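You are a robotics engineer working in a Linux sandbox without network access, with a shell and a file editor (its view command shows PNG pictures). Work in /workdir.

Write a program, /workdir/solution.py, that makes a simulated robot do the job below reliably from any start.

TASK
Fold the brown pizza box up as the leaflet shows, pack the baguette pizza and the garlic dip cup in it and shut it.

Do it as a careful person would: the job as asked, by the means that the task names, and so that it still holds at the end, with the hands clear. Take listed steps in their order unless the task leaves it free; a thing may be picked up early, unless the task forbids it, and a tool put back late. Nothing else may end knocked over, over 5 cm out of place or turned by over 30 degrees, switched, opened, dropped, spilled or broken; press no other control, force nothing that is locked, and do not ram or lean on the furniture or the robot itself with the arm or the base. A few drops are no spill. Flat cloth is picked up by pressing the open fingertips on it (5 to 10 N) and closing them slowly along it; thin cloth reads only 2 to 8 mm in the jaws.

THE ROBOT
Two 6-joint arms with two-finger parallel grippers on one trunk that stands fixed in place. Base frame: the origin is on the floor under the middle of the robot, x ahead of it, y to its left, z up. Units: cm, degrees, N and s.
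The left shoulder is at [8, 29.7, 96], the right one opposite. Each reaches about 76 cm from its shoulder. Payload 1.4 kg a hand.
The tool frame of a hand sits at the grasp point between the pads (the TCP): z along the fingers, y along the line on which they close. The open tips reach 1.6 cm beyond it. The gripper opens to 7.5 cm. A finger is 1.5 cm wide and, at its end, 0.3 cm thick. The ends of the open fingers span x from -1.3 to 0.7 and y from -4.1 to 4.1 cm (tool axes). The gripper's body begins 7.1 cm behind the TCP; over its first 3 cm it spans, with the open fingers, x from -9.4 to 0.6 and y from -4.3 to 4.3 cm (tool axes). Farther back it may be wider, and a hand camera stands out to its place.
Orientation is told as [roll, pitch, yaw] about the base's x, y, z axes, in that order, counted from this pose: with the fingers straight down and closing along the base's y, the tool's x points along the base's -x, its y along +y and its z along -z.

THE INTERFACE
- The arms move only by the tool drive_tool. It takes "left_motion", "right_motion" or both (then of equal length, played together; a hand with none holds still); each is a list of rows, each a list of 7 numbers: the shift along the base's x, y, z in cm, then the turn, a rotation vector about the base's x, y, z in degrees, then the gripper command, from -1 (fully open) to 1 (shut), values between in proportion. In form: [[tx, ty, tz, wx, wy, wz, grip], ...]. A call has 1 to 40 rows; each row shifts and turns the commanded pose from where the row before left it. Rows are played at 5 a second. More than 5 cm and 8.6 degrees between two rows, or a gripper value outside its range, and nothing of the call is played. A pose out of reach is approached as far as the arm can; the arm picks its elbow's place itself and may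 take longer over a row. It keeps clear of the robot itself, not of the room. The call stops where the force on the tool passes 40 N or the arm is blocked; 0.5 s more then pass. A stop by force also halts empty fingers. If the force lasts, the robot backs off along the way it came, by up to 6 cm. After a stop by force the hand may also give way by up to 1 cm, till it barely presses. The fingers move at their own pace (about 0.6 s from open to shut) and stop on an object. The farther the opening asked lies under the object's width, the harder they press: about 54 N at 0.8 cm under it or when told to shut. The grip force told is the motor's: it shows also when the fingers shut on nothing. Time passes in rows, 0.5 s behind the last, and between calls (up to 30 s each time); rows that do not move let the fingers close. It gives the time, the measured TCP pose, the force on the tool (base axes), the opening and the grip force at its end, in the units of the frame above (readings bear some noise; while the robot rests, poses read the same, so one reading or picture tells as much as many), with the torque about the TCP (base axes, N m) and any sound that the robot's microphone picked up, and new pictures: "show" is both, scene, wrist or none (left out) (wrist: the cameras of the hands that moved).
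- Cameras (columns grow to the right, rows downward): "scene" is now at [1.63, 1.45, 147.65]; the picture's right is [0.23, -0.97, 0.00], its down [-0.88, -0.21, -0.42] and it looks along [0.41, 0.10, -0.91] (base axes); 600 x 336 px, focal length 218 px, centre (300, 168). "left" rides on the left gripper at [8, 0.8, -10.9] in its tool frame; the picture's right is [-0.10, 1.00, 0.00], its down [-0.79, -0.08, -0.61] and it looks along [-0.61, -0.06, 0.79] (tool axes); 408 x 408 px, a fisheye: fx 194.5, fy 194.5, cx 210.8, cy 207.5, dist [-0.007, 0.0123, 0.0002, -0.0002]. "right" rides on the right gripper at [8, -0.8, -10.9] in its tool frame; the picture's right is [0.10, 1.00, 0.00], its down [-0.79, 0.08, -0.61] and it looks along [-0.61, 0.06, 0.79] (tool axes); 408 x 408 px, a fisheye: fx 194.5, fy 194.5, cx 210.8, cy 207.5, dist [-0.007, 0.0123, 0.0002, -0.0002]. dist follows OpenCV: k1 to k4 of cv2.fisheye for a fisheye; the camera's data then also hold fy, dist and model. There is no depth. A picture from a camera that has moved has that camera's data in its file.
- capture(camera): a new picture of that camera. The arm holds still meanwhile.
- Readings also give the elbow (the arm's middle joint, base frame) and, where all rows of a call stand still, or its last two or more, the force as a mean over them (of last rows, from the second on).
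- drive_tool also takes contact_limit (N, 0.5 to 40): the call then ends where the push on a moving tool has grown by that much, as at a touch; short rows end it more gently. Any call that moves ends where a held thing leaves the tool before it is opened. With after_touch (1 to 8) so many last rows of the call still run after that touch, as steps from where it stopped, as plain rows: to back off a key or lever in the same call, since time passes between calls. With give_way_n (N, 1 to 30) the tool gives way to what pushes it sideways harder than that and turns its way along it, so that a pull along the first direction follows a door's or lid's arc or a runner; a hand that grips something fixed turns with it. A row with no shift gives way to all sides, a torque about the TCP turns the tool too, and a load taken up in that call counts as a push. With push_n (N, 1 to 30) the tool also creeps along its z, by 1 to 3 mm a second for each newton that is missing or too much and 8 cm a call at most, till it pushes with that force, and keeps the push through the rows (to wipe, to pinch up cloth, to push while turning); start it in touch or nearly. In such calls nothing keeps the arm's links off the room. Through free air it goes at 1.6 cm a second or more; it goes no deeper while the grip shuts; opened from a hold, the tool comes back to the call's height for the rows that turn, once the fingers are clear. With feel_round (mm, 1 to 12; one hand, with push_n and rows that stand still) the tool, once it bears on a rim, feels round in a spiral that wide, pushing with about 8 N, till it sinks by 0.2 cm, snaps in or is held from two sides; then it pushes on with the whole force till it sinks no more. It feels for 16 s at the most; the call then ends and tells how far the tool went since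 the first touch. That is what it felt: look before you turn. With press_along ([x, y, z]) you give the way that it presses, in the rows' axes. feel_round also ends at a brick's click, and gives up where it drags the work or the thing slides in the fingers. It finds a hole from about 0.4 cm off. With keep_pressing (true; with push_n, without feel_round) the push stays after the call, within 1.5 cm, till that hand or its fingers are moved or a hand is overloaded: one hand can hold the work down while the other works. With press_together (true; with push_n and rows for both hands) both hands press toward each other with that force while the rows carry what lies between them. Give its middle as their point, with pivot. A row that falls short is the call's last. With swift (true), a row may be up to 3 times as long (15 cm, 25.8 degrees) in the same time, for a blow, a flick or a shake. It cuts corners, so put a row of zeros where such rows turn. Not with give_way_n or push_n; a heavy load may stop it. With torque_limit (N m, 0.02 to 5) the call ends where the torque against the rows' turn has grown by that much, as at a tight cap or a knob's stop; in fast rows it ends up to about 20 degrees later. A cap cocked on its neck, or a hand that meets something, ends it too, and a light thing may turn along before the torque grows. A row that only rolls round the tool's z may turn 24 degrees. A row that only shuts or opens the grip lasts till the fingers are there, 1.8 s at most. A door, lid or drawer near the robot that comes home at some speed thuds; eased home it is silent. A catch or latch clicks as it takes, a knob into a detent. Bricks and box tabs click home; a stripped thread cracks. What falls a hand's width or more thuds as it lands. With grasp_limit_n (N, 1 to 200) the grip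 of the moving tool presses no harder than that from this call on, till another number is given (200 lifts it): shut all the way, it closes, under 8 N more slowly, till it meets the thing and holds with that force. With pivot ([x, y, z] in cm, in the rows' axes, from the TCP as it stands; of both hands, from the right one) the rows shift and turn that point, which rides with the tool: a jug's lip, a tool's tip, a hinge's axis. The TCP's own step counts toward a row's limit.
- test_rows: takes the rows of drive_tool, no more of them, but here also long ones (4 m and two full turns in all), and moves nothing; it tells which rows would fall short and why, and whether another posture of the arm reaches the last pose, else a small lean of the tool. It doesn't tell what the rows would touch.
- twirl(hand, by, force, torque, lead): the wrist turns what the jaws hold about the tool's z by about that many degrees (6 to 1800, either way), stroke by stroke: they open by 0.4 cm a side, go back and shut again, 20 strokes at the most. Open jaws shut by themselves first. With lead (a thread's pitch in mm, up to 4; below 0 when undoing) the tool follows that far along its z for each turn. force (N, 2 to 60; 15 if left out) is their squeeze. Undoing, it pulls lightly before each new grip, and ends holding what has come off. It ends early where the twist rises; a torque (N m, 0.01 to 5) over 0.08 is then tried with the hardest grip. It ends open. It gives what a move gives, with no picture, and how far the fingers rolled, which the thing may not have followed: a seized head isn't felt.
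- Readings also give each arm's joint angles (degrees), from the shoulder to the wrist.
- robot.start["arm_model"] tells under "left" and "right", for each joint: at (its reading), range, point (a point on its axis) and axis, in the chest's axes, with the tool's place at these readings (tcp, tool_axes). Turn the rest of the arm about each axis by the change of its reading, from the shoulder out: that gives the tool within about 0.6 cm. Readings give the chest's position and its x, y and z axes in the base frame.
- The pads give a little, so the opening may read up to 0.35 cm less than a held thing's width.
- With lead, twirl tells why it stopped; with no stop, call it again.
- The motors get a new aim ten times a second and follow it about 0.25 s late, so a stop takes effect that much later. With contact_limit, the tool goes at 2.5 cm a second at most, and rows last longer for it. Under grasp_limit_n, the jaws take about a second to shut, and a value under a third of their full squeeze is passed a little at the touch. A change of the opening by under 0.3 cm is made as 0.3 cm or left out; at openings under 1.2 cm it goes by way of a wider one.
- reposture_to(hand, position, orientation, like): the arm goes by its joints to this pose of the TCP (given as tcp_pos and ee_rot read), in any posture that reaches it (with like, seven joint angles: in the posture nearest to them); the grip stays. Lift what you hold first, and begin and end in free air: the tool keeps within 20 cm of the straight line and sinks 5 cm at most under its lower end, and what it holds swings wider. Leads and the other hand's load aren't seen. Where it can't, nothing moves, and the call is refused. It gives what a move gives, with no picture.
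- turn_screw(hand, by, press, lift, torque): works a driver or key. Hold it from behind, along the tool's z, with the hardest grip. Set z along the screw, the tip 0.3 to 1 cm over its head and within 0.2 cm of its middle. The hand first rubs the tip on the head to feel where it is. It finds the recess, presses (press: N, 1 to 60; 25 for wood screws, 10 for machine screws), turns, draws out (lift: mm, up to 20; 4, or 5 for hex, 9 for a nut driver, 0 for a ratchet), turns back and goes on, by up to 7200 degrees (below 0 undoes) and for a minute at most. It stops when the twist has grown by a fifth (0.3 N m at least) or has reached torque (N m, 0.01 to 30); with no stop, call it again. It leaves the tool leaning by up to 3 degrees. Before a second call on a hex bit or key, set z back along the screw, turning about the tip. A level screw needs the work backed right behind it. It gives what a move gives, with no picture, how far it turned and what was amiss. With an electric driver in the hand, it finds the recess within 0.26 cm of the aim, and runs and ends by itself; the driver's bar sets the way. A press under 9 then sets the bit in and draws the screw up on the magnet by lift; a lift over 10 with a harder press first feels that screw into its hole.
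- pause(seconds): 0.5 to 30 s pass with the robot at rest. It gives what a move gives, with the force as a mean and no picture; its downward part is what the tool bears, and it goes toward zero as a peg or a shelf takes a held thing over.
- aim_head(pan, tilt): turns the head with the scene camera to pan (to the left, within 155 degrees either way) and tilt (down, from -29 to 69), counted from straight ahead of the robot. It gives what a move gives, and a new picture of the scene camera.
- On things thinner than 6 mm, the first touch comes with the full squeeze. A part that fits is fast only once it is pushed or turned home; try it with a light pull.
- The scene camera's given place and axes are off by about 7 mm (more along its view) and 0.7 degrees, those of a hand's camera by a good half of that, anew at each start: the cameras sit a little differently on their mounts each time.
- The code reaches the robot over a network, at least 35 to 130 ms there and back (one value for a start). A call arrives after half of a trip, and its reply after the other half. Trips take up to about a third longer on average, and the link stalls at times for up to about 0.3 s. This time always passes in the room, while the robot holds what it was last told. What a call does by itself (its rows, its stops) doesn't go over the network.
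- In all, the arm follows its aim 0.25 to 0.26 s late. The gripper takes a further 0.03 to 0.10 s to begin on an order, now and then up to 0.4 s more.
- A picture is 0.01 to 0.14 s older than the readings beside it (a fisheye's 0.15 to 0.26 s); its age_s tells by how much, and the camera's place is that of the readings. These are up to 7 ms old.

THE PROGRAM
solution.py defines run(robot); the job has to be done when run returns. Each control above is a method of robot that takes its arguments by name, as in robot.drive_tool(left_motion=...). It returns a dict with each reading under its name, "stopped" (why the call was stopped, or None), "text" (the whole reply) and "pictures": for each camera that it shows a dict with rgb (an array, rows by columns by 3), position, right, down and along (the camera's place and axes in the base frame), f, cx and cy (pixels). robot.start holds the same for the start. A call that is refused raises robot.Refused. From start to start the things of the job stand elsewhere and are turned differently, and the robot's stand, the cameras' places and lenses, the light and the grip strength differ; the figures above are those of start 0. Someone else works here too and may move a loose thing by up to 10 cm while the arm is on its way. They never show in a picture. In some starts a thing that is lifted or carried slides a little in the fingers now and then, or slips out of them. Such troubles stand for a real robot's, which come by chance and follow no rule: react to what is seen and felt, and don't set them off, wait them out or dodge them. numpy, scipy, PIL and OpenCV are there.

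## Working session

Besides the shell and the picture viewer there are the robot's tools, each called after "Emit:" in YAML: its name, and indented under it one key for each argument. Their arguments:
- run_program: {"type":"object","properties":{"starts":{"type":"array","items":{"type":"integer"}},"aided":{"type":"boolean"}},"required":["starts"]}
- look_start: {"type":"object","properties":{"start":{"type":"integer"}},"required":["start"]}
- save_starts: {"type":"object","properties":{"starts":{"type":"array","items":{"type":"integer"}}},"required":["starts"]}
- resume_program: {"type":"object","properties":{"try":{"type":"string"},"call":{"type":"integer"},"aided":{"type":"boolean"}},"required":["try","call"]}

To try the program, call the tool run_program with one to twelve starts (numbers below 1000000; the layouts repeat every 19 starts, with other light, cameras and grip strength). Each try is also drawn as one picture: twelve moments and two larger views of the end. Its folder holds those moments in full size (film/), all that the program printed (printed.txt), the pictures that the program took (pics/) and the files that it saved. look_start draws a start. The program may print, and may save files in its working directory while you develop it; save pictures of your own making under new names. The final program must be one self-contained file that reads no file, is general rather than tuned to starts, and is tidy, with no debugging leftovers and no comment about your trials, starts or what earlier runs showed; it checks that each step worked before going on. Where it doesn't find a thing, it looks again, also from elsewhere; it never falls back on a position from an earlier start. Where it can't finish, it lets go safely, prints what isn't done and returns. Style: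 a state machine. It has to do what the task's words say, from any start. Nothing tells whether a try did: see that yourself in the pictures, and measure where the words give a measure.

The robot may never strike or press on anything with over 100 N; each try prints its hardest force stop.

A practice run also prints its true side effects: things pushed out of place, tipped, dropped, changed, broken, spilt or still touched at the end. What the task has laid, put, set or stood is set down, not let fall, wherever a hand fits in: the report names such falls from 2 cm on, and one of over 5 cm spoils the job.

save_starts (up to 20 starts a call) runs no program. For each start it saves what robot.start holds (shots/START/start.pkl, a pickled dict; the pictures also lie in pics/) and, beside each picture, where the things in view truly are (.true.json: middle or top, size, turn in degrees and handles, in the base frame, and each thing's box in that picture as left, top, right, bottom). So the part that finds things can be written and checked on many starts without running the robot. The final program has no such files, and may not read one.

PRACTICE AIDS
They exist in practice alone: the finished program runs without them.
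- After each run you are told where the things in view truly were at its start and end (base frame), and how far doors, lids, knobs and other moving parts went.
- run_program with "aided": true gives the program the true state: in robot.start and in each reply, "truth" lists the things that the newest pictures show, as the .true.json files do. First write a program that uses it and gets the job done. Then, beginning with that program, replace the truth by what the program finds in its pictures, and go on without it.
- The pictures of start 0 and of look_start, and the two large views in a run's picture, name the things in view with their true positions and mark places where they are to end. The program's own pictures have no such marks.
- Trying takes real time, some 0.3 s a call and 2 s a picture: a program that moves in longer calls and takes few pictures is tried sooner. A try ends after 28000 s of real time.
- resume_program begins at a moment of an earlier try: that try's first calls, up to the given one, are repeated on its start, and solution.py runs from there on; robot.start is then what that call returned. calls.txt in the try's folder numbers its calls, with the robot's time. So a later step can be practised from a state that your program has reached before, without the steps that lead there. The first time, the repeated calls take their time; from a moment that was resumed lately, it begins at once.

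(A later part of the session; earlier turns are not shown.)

```bash
cd /workdir && cat src/d_sight* src/e_bench*
```

```text
# ---------------------------------------------------------------- pictures

def blur(image, sigma):
    return cv2.GaussianBlur(image, (0, 0), sigma)


def sample(image, pixels, outside=0.):
    return map_coordinates(image, [pixels[..., 1], pixels[..., 0]], order=1, cval=outside)


class View:
    """A picture with its lens, and the maps in which card and edges are looked for."""

    def __init__(self, camera, picture):
        self.camera, self.lens = camera, picture
        axes = np.array([picture['right'], picture['down'], picture['along']]).T
        self.given = frame(Rotation.from_matrix(axes).as_matrix(), picture['position'])
        colour = np.log(blur(np.float32(picture['rgb']), .6) + 6)
        rows, columns = np.indices(colour.shape[:2])
        self.light = np.log(np.exp(colour).mean(-1))
        if camera == 'scene':
            grey, dark, self.inside = colour.reshape(-1, 3), np.median(self.light) - .6, rows >= 0
        else:
            grey = colour[335:395, 180:240].reshape(-1, 3)  # the gripper's housing
            dark, self.inside = np.median(grey.mean(1)) + .35, np.hypot(columns - 204, rows - 204) < 212
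        self.tint = colour - colour[..., 1:2] - np.median(grey - grey[:, 1:2], 0)
        self.card = np.clip((self.tint[..., 0] - self.tint[..., 2] - .06) / .34, 0, 1)
        self.clear = np.float32(self.inside & ((self.light > dark) | (self.card > .7)))
        self.busy = np.sqrt(blur(sum(g ** 2 for g in np.gradient(self.light)), 1.2))

    def project(self, camera, points):
        lens, seen = self.lens, place(inverse(camera), points)
        if 'dist' in lens:
            off = np.hypot(seen[..., 0], seen[..., 1]) + 1e-9
            angle = np.arctan2(off, seen[..., 2])
            scale = angle * np.polyval([*lens['dist'][::-1], 1], np.minimum(angle, 1.6) ** 2) / off
        else:
            scale = 1 / np.maximum(seen[..., 2], 1e-3)
        return seen[..., :2] * scale[..., None] * [lens['f'], lens.get('fy', lens['f'])] + [lens['cx'], lens['cy']]

    def fingertip(self, near):
        """The point of the dark finger that ends near this pixel, if it stands out."""
        corner = np.round(near).astype(int) - 18
        patch = cv2.resize(np.exp(self.light[corner[1]:corner[1] + 37, corner[0]:corner[0] + 37]), None, fx=4, fy=4)
        dark, bright = np.percentile(patch[-20:], 5), np.percentile(patch[:50], 20)
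        if bright < 1.7 * dark:
            return None
        parts = cv2.connectedComponents(np.uint8(patch < (dark + bright) / 2))[1]
        rows, columns = np.nonzero(parts == np.bincount(parts[-20:][parts[-20:] > 0]).argmax())
        if rows.min() < 4:
            return None
        return corner + (np.array([columns[rows < rows.min() + 8].mean(), rows.min()]) + .5) / 4 - .5


def behind(balls, eye, points, margin):
    """Tells which of the points the spheres hide from the eye."""
    rays, centres = points - eye, balls[:, :3] - eye
    depth = unit(rays) @ centres.T
    off = np.sqrt(np.maximum((centres ** 2).sum(1) - depth ** 2, 0))
    return ((depth > 3) & (depth < np.linalg.norm(rays, axis=1)[:, None] + 1) & (off < balls[:, 3] + margin)).any(1)


class Edges:
    """The edges of the folded box that an eye can see: against the background (`outer`), or raised rims over card."""
    _rim = [(k, *point, *outward) for k, panel in enumerate(PANELS.values())
            for point, outward in _along_rim(panel.outline, .5, .35)]
    PANEL = np.array(_rim)[:, 0].astype(int)
    POINT, OUTWARD = np.insert(np.array(_rim)[:, 1:3], 2, CARD / 2, 1), np.insert(np.array(_rim)[:, 3:], 2, 0, 1)
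    CUT = panel_at(POINT + .15 * OUTWARD) < 0

    def __init__(self, frames, eye):
        """All in the box's frame; `frames` holds the panels' frames in their order."""
        axes = frames[self.PANEL, :3, :3]
        middle, outward, face = self.placed(frames, self.PANEL, self.POINT), np.einsum('nij,nj->ni', axes, self.OUTWARD), axes[:, :, 2]
        ray = unit(middle - eye)
        aside = unit(np.cross(np.cross(face, outward), ray))
        aside *= np.where((aside * outward).sum(1) < 0, -1, 1)[:, None]
        hits = self._hits(frames, eye, middle + .1 * aside)
        hits[self.PANEL, np.arange(len(middle))] = np.inf
        seen = (1 - hits.min(0)) * np.linalg.norm(middle - eye, axis=1) < .35
        covered = [np.isfinite(self._hits(frames, eye, middle + step * aside)).any(0) for step in (.4, 1.)]
        outer, facing = ~covered[0] & ~covered[1], (ray * outward).sum(1) < 0
        keep = seen & (outer | covered[0] & self.CUT & (middle[:, 2] > .8) & (abs((ray * face).sum(1)) > .15))
        rise = np.sign((aside * face).sum(1)) * np.where(facing, np.where(outer, .08, 0), CARD / 2)
        self.panel, self.local, self.outer = self.PANEL[keep], (self.POINT + rise[:, None] * Z)[keep], outer[keep]
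        self.along, self.aside = np.cross(face, outward)[keep], aside[keep]
        self.points = self.placed(frames, self.panel, self.local)

    @staticmethod
    def placed(frames, panel, local):
        return np.einsum('nij,nj->ni', frames[panel, :3, :3], local) + frames[panel, :3, 3]

    @staticmethod
    def _hits(frames, eye, targets):
        """For each panel and target, the share of the way at which the ray meets that panel."""
        start = np.einsum('kji,kj->ki', frames[:, :3, :3], eye - frames[:, :3, 3])[:, None]
        rays = (targets - eye) @ frames[:, :3, :3]
        hits = np.full(rays.shape[:2], np.inf)
        for level in (.03, CARD - .03):
            share = (level - start[..., 2]) / (rays[..., 2] + 1e-9)
            met = (panel_at(start + share[..., None] * rays) == np.arange(len(frames))[:, None]) & (share > 0)
            hits = np.where(met, np.minimum(hits, share), hits)
        return hits


Shot = namedtuple('Shot', 'view read load width hiding')


class Sight:
    """A Kalman filter over the box's place, its folds and the errors of the arms and cameras, fed by pictures."""
    PLACE, FOLDS = slice(0, 4), slice(4, 18)
    OWN = {'left': slice(18, 43), 'right': slice(43, 68), 'scene': slice(68, 74)}
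    FINGERTIP = np.array([.68, .19, TIP])  # as the camera sees it; y counts from the pad

    def __init__(self, body, scene):
        self.body, self.scene = body, scene
        self.state = np.r_[44, 12, scene.table, 0, np.zeros(14), Arm.USUAL, Arm.USUAL, np.zeros(6)]
        self.doubt = np.diag(np.r_[30, 30, 2, 40, np.full(14, .3), Arm.SPREAD, Arm.SPREAD, .5, .5, .5, .5, .5, .9] ** 2)
        self.mounts = {hand: inverse(body.read_pose(hand)) @ View(hand, body.reading['pictures'][hand]).given for hand in HANDS}
        self.postures = {hand: body.joints(hand) for hand in HANDS}
        self.locked = set()
        self._publish()

    def _publish(self):
        self.scene.box, self.scene.table = self._box(self.state), self.state[2]
        self.scene.angles = dict(zip(HINGES, self.state[self.FOLDS]))
        for hand in HANDS:
            self.body.arms[hand].errors = self.state[self.OWN[hand]]

    @staticmethod
    def _box(state):
        return frame(turn(Z, state[3]), state[:3])

    def _frames(self, state):
        return np.array([*panel_frames(dict(zip(HINGES, state[self.FOLDS]))).values()])

    def camera(self, shot, state=None):
        """Where the camera truly was."""
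        name = shot.view.camera
        errors = (self.state if state is None else state)[self.OWN[name]]
        if name == 'scene':
            return shot.view.given @ nudge(errors)
        return self.body.arms[name].true_pose(shot.read, shot.load, errors) @ self.mounts[name] @ nudge(errors[Arm.CAMERA])

    def shoot(self, camera):
        body = self.body
        view = View(camera, body.robot.capture(camera=camera)['pictures'][camera])
        arms = np.vstack([body.balls(hand) + [0, 0, 0, .2 if hand == camera else 1] for hand in HANDS])
        if camera == 'scene':
            return Shot(view, None, None, None, arms)
        return Shot(view, view.given @ inverse(self.mounts[camera]), body.load(camera), body.width(camera), arms)

    # What the robot's own work changes

    def box_may_move(self, shift, spin, to=None):
        if to is not None:
            self.state[[0, 1, 3]] = *to[:2, 3], atan(to[1, 0], to[0, 0])
        self.doubt[[0, 1, 3], [0, 1, 3]] += np.square([shift, shift, spin])
        self._publish()

    def expect(self, spread, **angles):
        """These folds should now stand at these angles, each give or take `spread`."""
        for name, angle in angles.items():
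            k = self.FOLDS.start + HINGES.index(name)
            self.state[k], self.doubt[k], self.doubt[:, k] = angle, 0, 0
            self.doubt[k, k] = spread ** 2
        self._publish()

    def lock(self, **angles):
        """These folds are held at these angles for good."""
        self.locked |= set(angles)
        self.expect(.3, **angles)

    def may_bend(self, spread, **shares):
        """These folds may have moved together, each by its share of `spread`."""
        way = np.zeros(len(self.state))
        way[self.FOLDS] = [shares.get(name, 0) for name in HINGES]
        self.doubt += spread ** 2 * np.outer(way, way)

    def spread(self, *names):
        """The doubt that is left about the sum of these folds."""
        picked = [self.FOLDS.start + HINGES.index(name) for name in names]
        return np.sqrt(self.doubt[np.ix_(picked, picked)].sum())

    def telling(self, eye, name):
        """How well an eye at this place can read a fold's angle."""
        way = np.r_[np.zeros(4), np.array(HINGES) == name, np.zeros(len(self.state) - 18)]
        eye, marks = place(inverse(self.scene.box), eye), []
        for off in np.array([-1, 0, .7]) * min(self.spread(name), 15):
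            frames = self._frames(self.state + off * way)
            edges = Edges(frames, eye)
            moves = Edges.placed(self._frames(self.state + (off + 1) * way), edges.panel, edges.local) - edges.points
            shifts = (moves * edges.aside).sum(1) / np.linalg.norm(edges.points - eye, axis=1)
            face_on = abs((unit(edges.points - eye) * frames[edges.panel, :3, 2]).sum(1))
            marks.append(np.linalg.norm(shifts * np.where(edges.outer, 1, .4) * np.minimum(face_on / .25, 1)))
        return min(marks)

    # Fitting the box to a picture

    def _edges(self, shot, state):
        """The edges in view, with their pixels and their outward normals in the picture."""
        view, box = shot.view, self._box(state)
        camera = inverse(box) @ self.camera(shot, state)
        edges = Edges(self._frames(state), camera[:3, 3])
        pixels = view.project(camera, edges.points)
        along = unit(view.project(camera, edges.points + .1 * edges.along) - pixels)
        normals = along[:, ::-1] * [1, -1]
        normals *= np.sign(((view.project(camera, edges.points + .1 * edges.aside) - pixels) * normals).sum(1))[:, None]
        hiding = np.vstack([shot.hiding, self.scene.food_balls()])
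        keep = (sample(np.float32(view.inside), pixels) > .9) & ~behind(hiding, place(box, camera[:3, 3]), place(box, edges.points), .15)
        return edges.panel[keep], edges.local[keep], edges.outer[keep], pixels[keep], normals[keep]

    @staticmethod
    def _profile(view, outer, pixels, normals, steps):
        """How much of an edge there is at these steps along each normal, from 0 to about 1."""
        def at(image, shift):
            return sample(image, pixels[:, None] + normals[:, None] * (steps + shift)[:, None])
        step = .6 * (at(view.card, -1) - at(view.card, 1)) + .5 * (at(view.card, -3) - at(view.card, 3))
        ridge = np.tanh((at(view.busy, 0) - (at(view.busy, -5) + at(view.busy, 5)) / 2) / .06)
        return np.where(outer[:, None], step, ridge), np.minimum(at(view.clear, -3.5), at(view.clear, 3.5)) > .9

    def _agreement(self, shot, state, panels):
        panel, _, outer, pixels, normals = self._edges(shot, state)
        picked = np.isin(panel, panels)
        strength, clear = self._profile(shot.view, outer[picked], pixels[picked], normals[picked], np.arange(-1.5, 1.6, .75))
        return ((strength.max(1, initial=0) - .35) * clear.all(1)).sum()

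    def _scan(self, shot, state, doubt):
        """Tries the doubtful folds through their whole range; gives the state and the panels that were not made out."""
        unseen = []
        spreads, ways = np.linalg.eigh(doubt[self.FOLDS, self.FOLDS])
        doubtful = [(np.sqrt(s), w) for s, w in zip(spreads[::-1], ways.T[::-1]) if s > 3.5 ** 2]
        for spread, way in doubtful * (1 + (len(doubtful) > 1)):
            way = np.r_[np.zeros(4), way, np.zeros(len(state) - 18)]
            panels = np.flatnonzero(abs(self._frames(state + way) - self._frames(state)).max((1, 2)) > .03)
            done = (state - self.state) @ way
            steps = np.arange(-3 * spread, 3 * spread, 1.5 if len(panels) > 3 else 2.5)
            trials = [(step, state + (step - done) * way) for step in steps]
            trials = [(step, trial) for step, trial in trials if trial[self.FOLDS][abs(way[self.FOLDS]) > .3].min() > -25]
            scores = [self._agreement(shot, trial, panels) - (step / spread) ** 2 for step, trial in trials]
            unseen = [k for k in unseen if k not in panels]
            if max(scores) > 2.5:
                state = trials[np.argmax(scores)][1]
            else:
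                unseen += list(panels)
        return state, unseen

    def _tips(self, shot):
        """The fingertips in the tool's frame and in the picture."""
        if shot.view.camera == 'scene' or shot.width < OPEN - .2:
            return np.zeros((0, 3)), np.zeros((0, 2))
        mount = self.mounts[shot.view.camera]
        tips = [(self.FINGERTIP + Y * shot.width / 2) * [1, s, 1] for s in (-1, 1)]
        found = [(tip, shot.view.fingertip(shot.view.project(mount, tip))) for tip in tips]
        found = [pair for pair in found if pair[1] is not None]
        return np.reshape([tip for tip, _ in found], (-1, 3)), np.reshape([pixel for _, pixel in found], (-1, 2))

    def _refine(self, shot, state, doubt, skipped, rounds, widest):
        """Pulls the state to the nearest edges; gives it with its doubt and the count and share of edges that fit."""
        view, own = shot.view, self.OWN[shot.view.camera]
        tips, tip_pixels = self._tips(shot)
        free = np.r_[0:18, own.start:own.stop]
        for k in range(rounds):
            if k % 3 == 0:
                found = self._edges(shot, state)
                panel, local, outer, _, normals = (a[~np.isin(found[0], skipped)] for a in found)

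                def predict(x):
                    pixels = view.project(inverse(self._box(x)) @ self.camera(shot, x), Edges.placed(self._frames(x), panel, local))
                    seen = view.project(self.mounts[view.camera] @ nudge(x[own][Arm.CAMERA]), tips) if len(tips) else tip_pixels
                    return pixels, np.r_[(pixels * normals).sum(1), seen.ravel()]
                base = predict(state)[1]
                slopes = np.zeros((len(base), len(state)))
                slopes[:, free] = np.transpose([predict(state + step)[1] - base for step in .02 * np.eye(len(state))[free]]) / .02
                vague = 3 * np.sqrt(((slopes @ doubt) * slopes).sum(1))[:len(panel)]
            pixels, now = predict(state)
            reach = np.maximum(np.minimum(vague, widest) * .6 ** k, 2.5)
            steps = np.arange(-reach.max(initial=3) - 1, reach.max(initial=3) + 1.1, .25)
            strength, clear = self._profile(view, outer, pixels, normals, steps)
            strength *= clear & (abs(steps) < reach[:, None] + 1)
            best = steps[np.argmax(strength * np.exp(-.3 * (steps / reach[:, None]) ** 2), 1)]
            peak = np.where(abs(steps - best[:, None]) < 2, strength, 0)
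            top = peak.max(1, initial=0)
            share = np.maximum(peak - .75 * top[:, None], 0)
            misses = np.r_[share @ steps / (share.sum(1) + 1e-9), tip_pixels.ravel() - now[len(panel):]]
            trust = np.r_[(top > .35) * np.where(outer, 1 / 1.5 ** 2, 1 / 3 ** 2), np.full(tips.size // 3 * 2, 2.)]
            scale = np.r_[np.maximum(reach / 3, .8), np.full(tips.size // 3 * 2, max(8 * .6 ** k, 1.))]
            move = np.zeros(len(state))
            for _ in range(4):
                weights = trust / (1 + ((misses - slopes @ move) / scale) ** 2)
                after = np.linalg.inv(np.linalg.inv(doubt) + slopes.T @ (weights[:, None] * slopes))
                move = after @ (slopes.T @ (weights * misses) + np.linalg.solve(doubt, self.state - state))
            state = state + move
        fits = ((top > .35) & (abs(misses - slopes @ move)[:len(panel)] < 1.3))[outer]
        return state, (after + after.T) / 2, fits.sum(), fits.sum() / max(clear[outer][:, len(steps) // 2].sum(), 1)

    def _search(self, shot, span, spin):
        """The state with the box where its shape best matches the card in the picture."""
        view, state, camera = shot.view, self.state.copy(), self.camera(shot)
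        edges = Edges(self._frames(state), place(inverse(self._box(state)), camera[:3, 3]))
        around = (edges.points + 1.6 * edges.aside)[edges.outer][::3]
        points = np.vstack([(edges.points - 1.2 * edges.aside)[edges.outer][::3], self.scene.box_points()[::9], around])
        signs = np.r_[np.ones(len(points) - len(around)), -1.5 * np.ones(len(around))]
        image = blur((view.card - .5) * view.clear, 1)
        for reach, turns, pitch in ((span, spin, 1.5), (1.5, 4, .5)):
            shifts = np.mgrid[-reach:reach + .1:pitch, -reach:reach + .1:pitch, 0:1].reshape(3, -1).T + state[:3]
            yaws = state[3] + np.arange(-turns, turns + .1, 2.6 * pitch)
            scores = np.array([sample(image, view.project(camera, shifts[:, None] + points @ turn(Z, yaw).T)) @ signs for yaw in yaws])
            best = np.unravel_index(scores.argmax(), scores.shape)
            state[:4] = *shifts[best[1]], yaws[best[0]]
        return state

    def _fit(self, shot, state, doubt, widest):
        vague = np.sqrt(np.diag(doubt)[self.FOLDS]) > 3.5
        if vague.any():
            moved = abs(self._frames(state + np.r_[np.zeros(4), vague, np.zeros(len(state) - 18)]) - self._frames(state))
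            state = self._refine(shot, state, doubt, np.flatnonzero(moved.max((1, 2)) > 1e-6), 3, widest)[0]
        state, unseen = self._scan(shot, state, doubt)
        return self._refine(shot, state, doubt, unseen, 6, 7 if vague.any() else widest)

    def _forget_posture(self, shot):
        hand = shot.view.camera
        posture = joints_of(hand, shot.read)
        kept = np.exp(-np.linalg.norm(posture - self.postures[hand]) / 50 - .05)
        picked = np.arange(len(self.state))[self.OWN[hand]][Arm.PASSING]
        self.postures[hand] = posture
        self.state[picked] *= kept
        self.doubt[picked] *= kept
        self.doubt[:, picked] *= kept
        self.doubt[picked, picked] += (1 - kept ** 2) * Arm.SPREAD[Arm.PASSING] ** 2

    def find(self, shot):
        """Looks for the box all over the bench."""
        self.box_may_move(10, 15, self._box(self._search(shot, 27, 40)))
        return self.observe(shot)

    def observe(self, shot, span=12., spin=24.):
        """Updates the estimate from a picture; tells whether the box was made out in it."""
        if shot.view.camera in HANDS:
            self._forget_posture(shot)
        creeping = [abs(angle) > 5 and name not in self.locked for name, angle in self.scene.angles.items()]
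        self.doubt[self.FOLDS, self.FOLDS] += np.diag(creeping) * .5 ** 2
        state, doubt, count, share = self._fit(shot, self.state, self.doubt, 14)
        if share < .75 and span:
            loose = self.doubt.copy()
            loose[[0, 1, 3], [0, 1, 3]] += 16, 16, 50
            again = self._fit(shot, self._search(shot, span, spin), loose, 14)
            if again[3] > share + .1 and again[2] > count:
                state, doubt, count, share = again
        self.last = count, share
        if count < 20 or share < .55:
            return False
        self.state, self.doubt = state, doubt
        self._publish()
        return True


# ---------------------------------------------------------------- finding the food, the table's edges and the clutter

class TopView:
    """A picture redrawn on a level plane; rows run along the base's x and columns along its y."""

    def __init__(self, sight, shot, level, low, high, cell):
        self.low, self.cell, self.camera = np.array(low, float), cell, sight.camera(shot)
        x, y = np.mgrid[low[0]:high[0]:cell, low[1]:high[1]:cell]
        self.points = np.stack([x, y, np.full(x.shape, level)], -1)
        self.pixels = shot.view.project(self.camera, self.points)

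    def of(self, image):
        return np.float32(sample(np.float32(image), self.pixels))

    def spot(self, row, column):
        return self.low + self.cell * np.array([row, column])

    def hidden(self, balls, margin):
        near = self.points[::4, ::4]
        hidden = behind(balls, self.camera[:3, 3], near.reshape(-1, 3), margin).reshape(near.shape[:2])
        return np.kron(hidden, np.ones((4, 4), bool))[:self.points.shape[0], :self.points.shape[1]]


def food_colour(view, name):
    """How much each pixel looks like this food, from 0 to 1."""
    red, blue = view.tint[..., 0], view.tint[..., 2]
    if name == 'cup':
        return np.clip((np.minimum(2 * red, blue) - .05) / .12, 0, 1)
    return np.clip(np.maximum((red - .2) / .1, (-blue - .32) / .08), 0, 1)


def food_template(food, yaw, cell, slant):
    """Positive over the food's outline as seen at this slant, negative in a band round it; the positive part sums to 1."""
    n = int((food.length / 2 + 2) / cell)
    outside = np.inf
    for rise in np.linspace(*food.coloured, 3) - np.mean(food.coloured):
        x, y = np.mgrid[-n:n + 1, -n:n + 1] * cell - rise * slant[:, None, None]
        along, across = x * cos(yaw) + y * sin(yaw), y * cos(yaw) - x * sin(yaw)
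        outside = np.minimum(outside, np.hypot(np.maximum(abs(along) - (food.length - food.width) / 2, 0), across) - food.width / 2)
    template = np.clip(-(outside + .15) / .6, -1, 1) * np.clip((1.2 - outside) / .3, 0, 1)
    return np.float32(template / template[template > 0].sum())


def find_food(sight, shot, name, foot, near=None):
    """The pose of this food with its foot at that height, if the picture shows it; it is turned most like the pose `near`."""
    food, level = FOOD[name], foot + np.mean(FOOD[name].coloured)
    colour = food_colour(shot.view, name) * shot.view.clear
    low, high = ((15, -50), (85, 70)) if near is None else (near[:2, 3] - 22, near[:2, 3] + 22)
    yaw, slant = 0., np.zeros(2)
    for cell, turns in ((.4, np.arange(0, 180, 6.)), (.12, np.arange(-7.5, 8, 1.5))):
        top = TopView(sight, shot, level, low, high, cell)
        image, yaws = top.of(2 * colour - shot.view.clear), yaw + turns * (food.length > food.width)
        scores = np.array([cv2.filter2D(image, -1, food_template(food, yaw, cell, slant), borderType=cv2.BORDER_CONSTANT)
                           for yaw in np.unique(yaws)])
        k, *best = np.unravel_index(scores.argmax(), scores.shape)
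        yaw, spot = yaws[k], top.spot(*best)
        slant = (spot - top.camera[:2, 3]) / (top.camera[2, 3] - level)
        low, high = spot - food.length / 2 - 3, spot + food.length / 2 + 3
    filled = cv2.filter2D(top.of(colour), -1, np.maximum(food_template(food, yaw, cell, slant), 0))[tuple(best)]
    if near is not None:
        before = atan(near[1, 0], near[0, 0])
        yaw = before + ((yaw - before + 90) % 180 - 90) * (food.length > food.width)
    return frame(turn(Z, yaw), [*spot, foot]) if filled > .5 and scores.max() > .55 else None


def first_line(steps, usable, start):
    """Going down the rows from `start`, the first one along which a brightness step runs."""
    strength = np.array([np.percentile(row[ok], 40) if ok.sum() > 25 else 0 for row, ok in zip(abs(steps), usable)])
    for row in range(start, 2, -1):
        if strength[row] > max(.012, 5 * np.median(abs(steps[usable]))):
            return row - 3 + np.argmax(strength[row - 3:row + 1])
    return 0


def fence(points, eye, standing):
    """Spots along the rectangle round these points whose near or right side fits them best."""
    R = min((turn(Z, yaw)[:2, :2] for yaw in range(-30, 31, 2)), key=lambda R: min((points @ R).mean(0) - (points @ R).min(0)))
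    points, eye = points @ R, eye @ R
    if standing:  # its upper parts only seem to lie far behind its foot
        depth = .65 * points[:, :1].min() + .35 * points[:, :1]
        points = eye + (points - eye) * (depth - eye[0]) / (points[:, :1] - eye[0])
    (x0, y0), (x1, y1) = points.min(0), points.max(0) + [10 * standing, 0]
    return np.array([point for point, _ in _along_rim([(x0, y0), (x1, y0), (x1, y1), (x0, y1)], 3, 0)]) @ R.T


def map_bench(sight, shot):
    """Finds the table's front and right edges, and puts spheres round the other things on it."""
    scene, view, cell = sight.scene, shot.view, .5
    top = TopView(sight, shot, scene.table, (14, -50), (88, 80), cell)
    x, y = top.points[..., 0], top.points[..., 1]
    on_box = cv2.dilate(np.uint8(panel_at(place(inverse(scene.box), top.points)) >= 0), np.ones((9, 9)))
    bare = (on_box == 0) & ~top.hidden(shot.hiding, 1) & (top.of(view.inside) > .9)
    for ball in scene.food_balls():
        bare &= np.hypot(x - ball[0] - .7, y - ball[1]) > ball[3] + 2.5
    light = blur(top.of(view.light), .8)
    rightmost = min([scene.box[1, 3] - 12] + [pose[1, 3] - 1 for pose in scene.food.values()])
    row, column = np.int32(([scene.box[0, 3] - 4, rightmost] - top.low) / cell)
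    right = first_line(np.gradient(light, axis=1).T, (bare & (x > x[row, 0]) & (x < 75)).T, column)
    front = first_line(np.gradient(light, axis=0), bare & (y > y[0, right]) & (y < 60), row)
    scene.front_edge, scene.right_edge = top.spot(front, right)

    bare &= (x > scene.front_edge + 5) & (y > scene.right_edge + 3)
    marks, printed = bare & (top.of(view.busy) > .05), bare & (top.of(view.card) > .6)
    count, things = cv2.connectedComponents(cv2.dilate(np.uint8(marks), np.ones((25, 25))))
    balls = [NOTHING]
    for k in range(1, count):
        if (marks & (things == k)).sum() * cell ** 2 > 20:
            standing = (printed & (things == k)).sum() * cell ** 2 > 20  # the leaflet, which leans back
            spots = fence(top.points[marks & (things == k)][:, :2], top.camera[:2, 3], standing)
            for height in np.arange(1, 28 if standing else 5, 3.):
                balls.append(np.c_[spots + [.45 * height * standing, 0], np.tile([scene.table + height, 2.5], (len(spots), 1))])
    scene.clutter = np.vstack(balls)
    scene.clutter = scene.clutter[scene.clutter[:, 0] < 80]
```

```bash
cd /workdir && cat src/g_fold* src/h_ears* src/i_front* src/j_lid* src/k_food* src/l_layout*
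```

```text
# ---------------------------------------------------------------- creasing a flap that lies on the table

Flap = namedtuple('Flap', 'middle outward length spread panels')
FLAPS = {'inner': Flap((0, -14.2), (0, -1), 4.33, 1.9, ('top', 'inner')),
         'flap': Flap((0, 32.), (0, 1), 3.35, 3, ('flap',))}
for _s, _tag in ((1, '+'), (-1, '-')):
    FLAPS['side' + _tag] = Flap((9.05 * _s, 0), (_s, 0), 4.3, 3.5, ('side' + _tag,))
    FLAPS['wing' + _tag] = Flap((8.58 * _s, 23.5), (_s, 0), 3.35, 3, ('wing' + _tag,))


class Stroke:
    """One bend of a flap by one hand.

    The inner fingertip pins the card to the table behind the crease. The outer finger takes the
    flap's edge, and the hand leans inwards about the inner tip while the jaws close. A flat flap
    is lifted by friction alone, so it takes a few strokes, each from the bend that the last one left.
    """

    def __init__(self, box, flap, bend, goal, along, roll, flip, effort=1., most_lean=28.):
        self.length, self.bend, self.roll, self.flip, self.most_lean = flap.length, bend, roll, flip, most_lean
        self.effort, self.choices = effort, (along, roll, flip, effort)
        self.out = box[:3, :3] @ [*flap.outward, 0]
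        self.crease = place(box, [*flap.middle, CARD]) + along * cross(Z, self.out)
        self.flat = bend < 11
        stiff = bend < 4.5 and len(flap.panels) == 1
        self.inset = 1. if stiff else min(6.9 - self.length * cos(bend), self.length * (.8 if bend < 44 else 1.3))
        self.inset = min(self.inset, 2.3) if self.flat else self.inset
        self.lean, self.skew = (-atan(CARD, self.length + self.inset) if self.flat else 0.), 0.
        self.end = min(goal, 30. if stiff else 60. if bend < 18 else 110. if bend < 44 else
                       132. if self.inset < self.length + .5 else 180.)
        self.squeeze = 15. if stiff else 12.
        self.tip = self.crease - self.inset * self.out
        self.last = self.lean, self.start_width()

    def goal(self, lean, width, lift=0., down=0., inward=0., share=0., opening=None):
        """The hand with its inner tip `lift` over its place; the press acts at `share` of the way to the outer tip."""
        R = grip_axes(self.out, -lean - self.skew, self.roll, self.flip)
        across, at = self.flip * R[:, 1], self.tip + lift * Z
        return Goal(frame(R, at + across * width / 2 - TIP * R[:, 2]), width if opening is None else opening,
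                    -self.effort * (down * Z + inward * self.out), at + share * width * across)

    def anchor(self, pose, width):
        """Counts on from where the inner tip has come down; two tips down also tell the hand's true lean."""
        self.tip = place(pose, [0, -self.flip * width / 2, TIP])
        self.inset = (self.crease - self.tip) @ self.out
        if self.flat:
            self.skew = np.clip(atan(self.flip * pose[2, 1], 1) + atan(CARD, width), -3, 3)

    def feel(self, pose, width):
        """With the edge between the jaws, their width tells how far the inner tip is from the crease."""
        self.tip = place(pose, [0, -self.flip * width / 2, TIP])
        self.inset = width + .1 - self.length * cos(self.bend)

    def gain(self):
        """By how much more the flap should stay bent after the stroke."""
        return max(.6 * (self.end - 11) - self.bend, 0)

    def width_at(self, bend, lean):
        if bend - lean < 90:
            return self.length * cos(bend - lean) + self.inset * cos(lean) + CARD / 2 * sin(bend - lean)
        return (self.inset * sin(bend) + CARD) / sin(bend - lean)

    def lean_at(self, bend):
        """The lean at which the flap's edge stays on the same spot of the outer pad."""
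        leans = np.linspace(-5, 60, 131)
        overlap = self.length * sin(bend - leans) - self.inset * sin(leans)
        first = self.length * sin(self.bend - self.lean) - self.inset * sin(self.lean)
        return np.interp(-first, -overlap, leans)

    def start_width(self):
        return min(OPEN, self.width_at(self.bend, self.lean) + .9)

    def hover(self):
        return self.goal(self.lean, self.start_width(), lift=self.length * sin(self.bend) + 1.5)

    def landing(self):
        width = self.start_width()
        return [self.goal(self.lean, width, lift=1), self.goal(self.lean, width),
                self.goal(self.lean, width, down=18, share=.5 if self.flat else 0)]

    def taking(self):
        width = self.width_at(self.bend, self.lean)
        return [self.goal(self.lean, self.start_width(), down=23, inward=4, share=.25 * self.flat),
                self.goal(self.lean, width, down=23, inward=4, share=.25 * self.flat, opening=width - 1.2 * (self.bend < 35))]

    def bending(self):
        goals = []
        for bend in np.r_[[self.bend] * 3 * int(self.bend < 18), np.linspace(self.bend, self.end, 9)[1:]]:
            lean = self.lean_at(bend) if self.bend < 44 else self.most_lean * min(1, (bend - self.bend) / 40)
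            if lean > self.most_lean + 2 and self.bend < 18:
                break
            lean = min(lean, self.most_lean)
            width, over = self.width_at(bend, lean), np.clip((bend - 115) / 35, 0, 1)
            goals.append(self.goal(lean, width, down=26 - 3 * over, inward=(5.5 if self.flat else 4.5) * (1 - .5 * over),
                                   share=-.15 + .85 * over, opening=max(width - (1.3 if self.bend < 18 else .6), 0)))
            self.last, reached = (lean, width), bend
        self.end = reached
        return goals

    def outline(self):
        return [self.landing()[-1], *self.bending()[::-3], self.hover()]

    def leaving(self):
        """The tip keeps the card pinned until the flap has sprung back."""
        lean, width = self.last
        wide = min(OPEN, width + 4.5)
        opening = [self.goal(lean * (1 - .6 * t), width + (wide - width) * t, down=20) for t in (.25, .5, .75, 1, 1)]
        return opening + [self.goal(.4 * lean, wide), self.goal(.2 * lean, wide, lift=self.length + 1.5)]


# ---------------------------------------------------------------- the ears

FINGER_HULL = np.array([(x, s * (.3 + .28 * up), TIP - up) for up in np.arange(0, 4.5, .25)
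                        for x in np.linspace(.6, -.6 - .9 * up, 4) for s in (-1, 1)])


def free_axes(towards, leans):
    """Tool axes for shut fingers, leaning towards each of some level directions, with a cost for the lean."""
    for direction in towards:
        for lean in leans:
            for yaw in range(0, 360, 30):
                yield turn(cross(Z, direction), lean) @ grip_axes(turn(Z, yaw) @ Y), lean / 100


def blend(R0, R1, t):
    return Rotation.from_rotvec(np.clip(t, 0, 1) * Rotation.from_matrix(R1 @ R0.T).as_rotvec()).as_matrix() @ R0


class EarSweep:
    """Shut fingertips take an ear round its crease, turning from the axes R0 to R1 on the way.

    At first they must push low and far out, or the soft side tips inwards and the ear digs into the card.
    """

    def __init__(self, scene, ear, end, R0, R1):
        s, e = (1 if ear[-1] == '+' else -1), (1 if ear[0] == 'b' else -1)
        side = scene.box @ panel_frames(scene.angles)['side' + ear[-1]]
        self.root = place(side, [10.2 * s, 9.22 * e, CARD / 2])
        self.along, self.inward, self.up = e * side[:3, 1], side[:3, 2], s * side[:3, 0]
        self.length = 4.87 if e > 0 else 5.45
        self.first, self.end, self.R0, self.R1 = min(scene.angles[ear], 70), end, R0, R1

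    def touch(self, bend):
        """Axes, fingertip and push at this bend, and the height of the touch over its distance from the crease."""
        R = blend(self.R0, self.R1, (bend - 85) / 50)
        ray, normal = cos(bend) * self.along + sin(bend) * self.inward, cos(bend) * self.inward - sin(bend) * self.along
        radius = self.length - np.interp(bend, [80, 140], [1.3, 1.8])
        points = (FINGER_HULL - [0, 0, TIP]) @ R.T @ np.array([ray, self.up, normal]).T + [radius, 0, 0]
        points = points[(points[:, 1] < 2.9) & (points[:, 0] < self.length)]
        out, height, stand_off = points[np.argmax(points[:, 2] - .03 * points[:, 1])]
        return R, self.root + radius * ray - (stand_off + CARD / 2) * normal, normal, (height + 1) / max(out, .5)

    def tipping(self):
        return np.mean([self.touch(bend)[3] for bend in (10, 35, 60, 85)])

    def goal(self, bend, clear=0., lift=0., push=0.):
        R, tip, normal, _ = self.touch(bend)
        return tip_goal(R, tip - clear * normal + lift * Z, push * normal)

    def hover(self):
        return self.goal(self.first, 1.2, 4.5)

    def starting(self):
        return [self.hover(), self.goal(self.first, 1.2)] + [self.goal(bend, push=2) for bend in np.linspace(self.first, 85, 7)[1:]]

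    def ending(self):
        return [self.goal(bend, push=2) for bend in np.linspace(85, self.end, 5)[1:]]

    def leaving(self):
        return [self.goal(self.end - 30), self.goal(self.end - 65, .5), self.goal(self.end - 65, .5, 5)]

    def outline(self):
        return [self.goal(self.first, 1.2), self.goal(85, push=2)] + (self.ending()[::-2] if self.end > 85 else [])


# ---------------------------------------------------------------- the front wall

class Roll:
    """One hand raises the front wall and rolls the inner wall over it.

    Shut fingers slip under the inner wall's lifted edge and sweep it up. The jaws then open, so
    that one finger backs the front wall while the other turns the inner wall down and presses it home.
    """

    def __init__(self, box, roll, flip):
        self.box, self.roll, self.flip = box, roll, flip

    def goal(self, tip, lean, width=0., force=(0, 0), opening=None):
        """The inner fingertip at (v, z) = `tip`, the hand leaning outwards."""
        R = grip_axes(self.box[:3, 1], -lean, self.roll, self.flip)
        at = place(self.box, [0, *tip])
        return Goal(frame(R, at - self.flip * R[:, 1] * width / 2 - TIP * R[:, 2]), width if opening is None else opening,
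                    self.box[:3, :3] @ [0, *force], at)

    def inner_tip(self, pose, width):
        return place(inverse(self.box) @ pose, [0, self.flip * width / 2, TIP])[1:]

    @staticmethod
    def on_inner_wall(front, over, off, radius=2.2):
        """A point `off` outside the inner wall, and the way to push there."""
        top = min(.78 * over, 90)
        point = np.array([-9.55, CARD / 2])
        for length, bend in ((4.32, front), (.68, front + top), (radius, front + over)):
            point = point + length * np.array([-cos(bend), sin(bend)])
        push = np.array([sin(front + over), cos(front + over)])
        return point - off * push, push

    def turned(self, tip):
        """How far the inner wall is turned over if the fingertip rests on it."""
        overs = np.arange(10., 185, 2)
        behind = [(tip - point) @ push for point, push in (self.on_inner_wall(91, over, .25) for over in overs)]
        return overs[np.argmin(np.abs(behind))]

    def hover(self):
        return self.goal((-20.2, 7), 45)

    def landing(self):
        return [self.hover(), self.goal((-20.2, 1.3), 45), self.goal((-19.8, .3), 45), self.goal((-17.7, .3), 45, force=(2, 0))]

    def raising(self, first=5):
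        goals = []
        for front in np.linspace(first, 90, 9):
            tip, push = self.on_inner_wall(front, 38, .3 + max(0, 45 - front) / 40, np.interp(front, [5, 50], [2.8, 2.6]))
            goals.append(self.goal(tip, 45, np.interp(front, [25, 70], [0, 4.8]), 4 * push))
        return goals

    def turning(self, over, force):
        lean = np.interp(over, [45, 90, 135, 160], [44, 26, 6, 0])
        tip, push = self.on_inner_wall(91, over, .25, 2.9)
        width = max((tip[0] + 9.85) / cos(lean), np.interp(over, [45, 100, 135], [4.8, 4.8, 0]))
        held = np.clip((over - 90) / 30, 0, 1)
        return self.goal(tip, lean, width, (force * push[0] * (1 - held) + 2 * held, force * push[1]), width - .6 * (over > 125))

    def pinching(self, press=0., opening=0.):
        """The jaws hold the doubled wall low down."""
        return self.goal((-8.72 + opening / 2, 1.3), 0, .98 + opening, (0, -press), opening=.98 + opening if opening else 0.)

    def leaving(self):
        return [self.pinching()] + [self.pinching(opening=2.)] * 3 + [self.goal((-7.7, 8), 0, 3.)]

    def outline(self):
        return [*self.landing()[::3], self.raising()[-1], *[self.turning(over, 14) for over in (60, 100, 140, 175)], self.pinching(24)]



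# ---------------------------------------------------------------- the lid

def lid_point(opened, along, off):
    """A point of the lid as (v, z), with the back wall and lid bent by `opened` in all; `off` counts inwards."""
    back = min(opened - np.clip(opened / 5, 0, 14), 90)
    hinge = np.array([9.55 + 4.32 * cos(back), CARD / 2 + 4.32 * sin(back)])
    return hinge + along * np.array([cos(opened), sin(opened)]) + off * np.array([-sin(opened), cos(opened)])


class LidLift:
    """Takes the flat lid by its flap and bends it up far enough to get behind it."""

    def __init__(self, scene, top, roll, flip):
        self.box, self.flap, self.top, self.roll, self.flip = scene.box, scene.angles['flap'], top, roll, flip
        self.rest = .45 * (top - 25)

    def goal(self, opened, width, back_off=0.):
        R = grip_axes(self.box[:3, 1], 90 - self.flap - opened * .85, self.roll, self.flip)
        tip = place(self.box, [0, *lid_point(opened, 18.13 + cos(self.flap), sin(self.flap))])
        return Goal(frame(R, tip - (TIP + back_off) * R[:, 2]), width)

    def hover(self):
        return self.goal(0, 4., 4)

    def lifting(self):
        return [self.goal(opened, 0.) for opened in np.linspace(0, self.top, 10)[1:]]

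    def lowering(self):
        return [self.goal(opened, 0.) for opened in np.linspace(self.top, self.rest, 7)[1:]]

    def leaving(self):
        return [self.goal(self.rest, 4.)] * 3 + [self.goal(self.rest, 4., 4)]

    def outline(self):
        return [self.hover(), *self.lifting()[::-3]]


class LidPush:
    """Shut fingers push the lid from behind, `u` off its middle; the hand's roll changes on the way."""
    ALONG = 13.
    ROLLS = [((first, last), abs(first) / 120 + abs(last) / 70) for first in (-15, -28, -42) for last in (0, -12, -24)]

    def __init__(self, scene, end, u, rolls, flip):
        self.box, self.first, self.end, self.u, self.rolls, self.flip = scene.box, scene.opened(), end, u, rolls, flip

    def goal(self, opened, push=0., aside=0., lift=0.):
        lean = np.interp(opened, [20, 60, 100, 160], [55, 52, 42, 26])
        v, z = lid_point(opened, np.interp(opened, [60, 160], [15.3, self.ALONG]), -np.interp(opened + lean, [70, 110], [2.6, .3]))
        R = grip_axes(self.box[:3, 1], lean, np.interp(opened, [45, 120], self.rolls), self.flip)
        return tip_goal(R, place(self.box, [self.u, v + aside, max(z, .6) + lift]), push * self.box[:3, :3] @ [0, -sin(opened), cos(opened)])

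    def hover(self):
        return self.goal(self.first, aside=5, lift=2)

    def pushing(self):
        steps = int((self.end - self.first) / 6) + 3
        return [self.goal(self.first, aside=4)] + [self.goal(opened, 1.5) for opened in np.linspace(self.first, self.end, steps)]

    def leaving(self, rest):
        return [self.goal(opened) for opened in np.linspace(self.end - 6, rest, 6)] + [self.goal(rest, aside=5)]

    def outline(self):
        return [self.goal(self.first, aside=4), *[self.goal(opened) for opened in np.linspace(self.end, 60, 4)]]


class LidShut(LidPush):
    """Pushes the lid until it is ajar. The rear fingertip then keeps it down, while the front one
    reaches over its edge, bends the flap in and leads it behind the front wall.
    """
    AJAR, ENTERED, LED = 160., 173., -7.8  # the lid's angles, and the v at which the fingertip leads the flap down

    def __init__(self, scene, u, rolls, flip):
        super().__init__(scene, self.AJAR, u, rolls, flip)

    def straddle(self, opened, front, pull=0., press=1.5, lift=0.):
        """The rear fingertip on the lid and the front one at (v, z) = `front`."""
        rear = lid_point(opened, self.ALONG, -.3)
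        span = front - rear
        R = grip_axes(self.box[:3, 1], atan(span[1], -span[0]), self.rolls[1], self.flip)
        middle, at = (place(self.box, [self.u, *point]) + lift * Z for point in (rear + span / 2, rear))
        return Goal(frame(R, middle - TIP * R[:, 2]), np.linalg.norm(span), pull * self.box[:3, 1] - press * Z, at)

    def reaching(self):
        along = [self.straddle(self.AJAR, lid_point(self.AJAR, self.ALONG + width, -.3 - .1 * width)) for width in np.arange(.8, 7.3, .8)]
        return along + [self.straddle(self.AJAR, lid_point(self.AJAR, 20.15, depth)) for depth in (0, 1, 1.9)]

    def leading(self, opened):
        return np.array([self.LED, lid_point(opened, 18.13, 0)[1] - 2])

    def bending(self):
        first, last = lid_point(self.AJAR, 20.15, 1.9), self.leading(165)
        return [self.straddle(self.AJAR + 5 * t, first + t * (last - first), 2.5 * t) for t in np.linspace(0, 1, 7)[1:]]

    def entering(self):
        return [self.straddle(opened, self.leading(opened), 2.5) for opened in np.linspace(165, self.ENTERED, 5)[1:]]

    def pressing(self, press=10., lift=0.):
        return self.straddle(180, np.array([-9.9, 5.9]), 0, press, lift)

    def closing(self):
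        return [self.straddle(174, np.array([-8.6, 5.3]), 1.5), self.straddle(175, np.array([-9.5, 5.8])), self.pressing(3), self.pressing()]

    def outline(self):
        return super().outline() + [self.reaching()[-1], self.entering()[-1], self.pressing()]


# ---------------------------------------------------------------- carrying the food

def grasps(name):
    """Tool poses on a food in its own frame, each with a cost."""
    height = 1.9 if name == 'baguette' else 2.2
    for yaw in (0, 180) if name == 'baguette' else range(0, 360, 30):
        for roll in (0, 15, -15, 30, 45):
            for lean in (0, 10, -10):
                R = turn(Z, yaw) @ turn(X, lean) @ FINGERS_DOWN @ turn(Y, roll)
                yield frame(R, (height - abs(roll) / 90 + abs(lean) / 30) * Z), abs(roll) / 100 + abs(lean) / 25


class Carry:
    """Takes a food from one pose to another, as low as the things on the way allow."""

    def __init__(self, name, start, end, grasp):
        self.food, self.start, self.end, self.grasp = FOOD[name], start, end, grasp
        self.release = self.food.width + 1

    def at(self, pose, width=None, lift=0.):
        return Goal(lifted(pose @ self.grasp, lift), width)

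    def hover(self):
        return self.at(self.start, OPEN, 5)

    def taking(self):
        return self.at(self.start, OPEN)

    def carrying(self, obstacles):
        """Goals up to a place over the end."""
        count = int(max(np.array(apart(self.start, self.end)) / [2, 8])) + 2
        poses = [between(self.start, self.end, t) for t in np.linspace(0, 1, count)]
        poses = [lifted(pose, self.end[2, 3] - pose[2, 3]) for pose in poses]
        held = np.vstack([self.food.balls, np.c_[place(self.grasp, hand_balls(self.food.width)[:, :3]), hand_balls(0)[:, 3]]])
        lifts = [next((lift for lift in (1.8, 3.8, 4.8) if gap(np.c_[place(lifted(pose, lift), held[:, :3]), held[:, 3]], obstacles) > 1), 5.6)
                 for pose in poses]
        return [self.at(pose, lift=max(lifts[max(k - 1, 0):k + 2])) for k, pose in enumerate(poses)]

    def setting(self):
        return self.at(self.end, lift=.15)

    def leaving(self):
        return [self.at(self.end, self.release, .15)] * 4 + [self.at(self.end, self.release, 6)]

    def outline(self):
        return [self.taking(), self.at(self.end, self.release), self.hover(), self.leaving()[-1],
                self.at(between(self.start, self.end, .5), self.food.width, 5.5)]


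# ---------------------------------------------------------------- sharing out the table

class Layout:
    """Finds places for the box, and for the loose food that is in the way there."""
    # Rectangles in the box's frame as (half width, from v, to v)
    BLANK = [(13.6, -15, 14.4), (9.3, -19.1, 35.6), (12.2, 14, 31.5)]
    WORK = [(15.5, -9, 31), (14, -16.5, 0), (9.5, -20, 37), (6.5, -28, 0)]
    BOX, BOX_WORK = [(9.6, -10, 35.6), (12.2, 14, 31.5)], [(11, -12, 37), (14, 14, 31), (5, -19, 0)]

    def __init__(self, scene, loose):
        self.scene, self.loose = scene, loose
        self.own, self.work = (self.BLANK, self.WORK) if scene.angles['front'] < 70 else (self.BOX, self.BOX_WORK)
        self.low = scene.clutter[scene.clutter[:, 2] < scene.table + 2]
        self.spots = {name: self._spots(name) for name in loose}

    @staticmethod
    def outside(rectangles, box, points):
        """Seen from above, how far the points are outside the rectangles."""
        u, v = np.moveaxis((points[..., :2] - box[:2, 3]) @ box[:2, :2], -1, 0)
        offs = [(abs(u) - half, np.maximum(v0 - v, v - v1)) for half, v0, v1 in rectangles]
        return np.min([np.hypot(np.maximum(a, 0), np.maximum(b, 0)) + np.minimum(np.maximum(a, b), 0) for a, b in offs], 0)

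    @staticmethod
    def spine(name, pose):
        """Points along a food's middle; it reaches half its width beyond them."""
        half = (FOOD[name].length - FOOD[name].width) / 2
        return place(pose, np.outer(np.linspace(-half, half, 5), X))[:, :2]

    def _spots(self, name):
        """Poses on the free table, with their spines and their margins to the edges and the clutter."""
        scene, radius = self.scene, FOOD[name].width / 2
        grid = np.mgrid[28:67:1.5, scene.right_edge + radius + .8:14:1.2, 0:180:30 if name == 'baguette' else 180]
        poses = np.array([frame(turn(Z, yaw), [x, y, scene.table]) for x, y, yaw in grid.reshape(3, -1).T])
        spines = np.array([self.spine(name, pose) for pose in poses])
        from_clutter = cdist(spines.reshape(-1, 2), self.low[:, :2]).min(1, initial=99).reshape(-1, 5) - 4
        margins = np.minimum((spines - [scene.front_edge + .5, scene.right_edge]).min(2) + .5, from_clutter).min(1) - radius
        return poses[margins > 1], spines[margins > 1], margins[margins > 1]

    def _leeway(self, name, spines, station):
        """How far a food is from the work at the station and from the box's way there."""
        ways = [self.outside(self.own, between(self.scene.box, station, t), spines) for t in (.33, .67)]
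        return np.min([self.outside(self.work, station, spines), *ways], 0).min(-1) - FOOD[name].width / 2

    def _places(self, name, station, others):
        """Poses for a food, the cheapest first, that keep off the spines of the others."""
        poses, spines, margins = self.spots[name]
        margins = np.minimum(margins, self._leeway(name, spines, station) + .2)
        margins = np.minimum(margins, self.outside(self.own, self.scene.box, spines).min(1) - 2.9)
        for spine in others:
            margins = np.minimum(margins, np.linalg.norm(spines[:, :, None] - spine, axis=-1).min((1, 2)) - 6.8)
        costs = (np.linalg.norm(poses[:, :2, 3] - self.scene.food[name][:2, 3], axis=1) / 60
                 + np.maximum(poses[:, 0, 3] - 55, 0) / 25 + np.maximum(2.5 - margins, 0) / 5)
        return [(poses[k], costs[k]) for k in np.argsort(costs) if margins[k] > .7]

    def nearer(self, name):
        """Free places within easy reach for a food, each with its cost."""
        poses, spines, margins = self.spots[name]
        margins = np.minimum(margins, self.outside(self.own, self.scene.box, spines).min(1) - 5)
        for each in self.loose:
            spine = self.spine(each, self.scene.food[each])
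            margins = np.minimum(margins, np.linalg.norm(spines[:, :, None] - spine, axis=-1).min((1, 2)) - 6.8 * (each != name))
        costs = abs(poses[:, 0, 3] - 42) / 15 + np.linalg.norm(poses[:, :2, 3] - self.scene.food[name][:2, 3], axis=1) / 60
        return [(poses[k], costs[k]) for k in np.argsort(costs) if margins[k] > 1.2]

    def clearing(self, station):
        """The cost of clearing a station, and the moves for it: each a food with the places that it may go to."""
        now = {name: self.spine(name, self.scene.food[name]) for name in self.loose}
        in_the_way = [name for name in self.loose if self._leeway(name, now[name], station) < 0]
        if not in_the_way:
            return 0, []
        plans = [(np.inf, [])]
        for order in [in_the_way[:1]] * (len(in_the_way) == 1) + [self.loose, self.loose[::-1]] * (len(self.loose) > 1):
            ends, moves = {name: now[name] for name in self.loose if name not in order}, {}
            for name in sorted(order):  # the long baguette has the first choice
                earlier = [now[n] for n in order[order.index(name) + 1:]]
                moves[name] = self._places(name, station, [*ends.values(), *earlier])
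                if not moves[name]:
                    break
                ends[name] = self.spine(name, moves[name][0][0])
            else:
                plans.append((sum(1 + moves[name][0][1] for name in order), [(name, moves[name]) for name in order]))
        return min(plans, key=lambda plan: plan[0])

    def stations(self, near):
        """Places for the box that the table bears and that can be cleared, the best first."""
        scene, found = self.scene, []
        for x, y, yaw in np.mgrid[34:50:1., 5:22:2., -6:20:4.].reshape(3, -1).T:
            pose = frame(turn(Z, yaw), [x, y, scene.table])
            pinned = place(pose, [(-7.5, 0, 0), (-7, 23.5, 0), (0, self.own[1][1] - 1.5, 0)])
            if pinned[:, 0].min() > scene.front_edge + 1 and pinned[2, 1] > scene.right_edge + 1:
                cramped = max(2 - self.outside(self.work, pose, self.low).min(initial=99), 0)
                found.append((np.linalg.norm(([x, y, yaw] - near) * [1, .5, .35]) + 3 * cramped, pose))
        found = sorted(found, key=lambda pair: pair[0])[:180]
        found = [(cost + self.clearing(pose)[0], pose) for cost, pose in found]
        return [pose for cost, pose in sorted(found, key=lambda pair: pair[0]) if cost < np.inf]
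```

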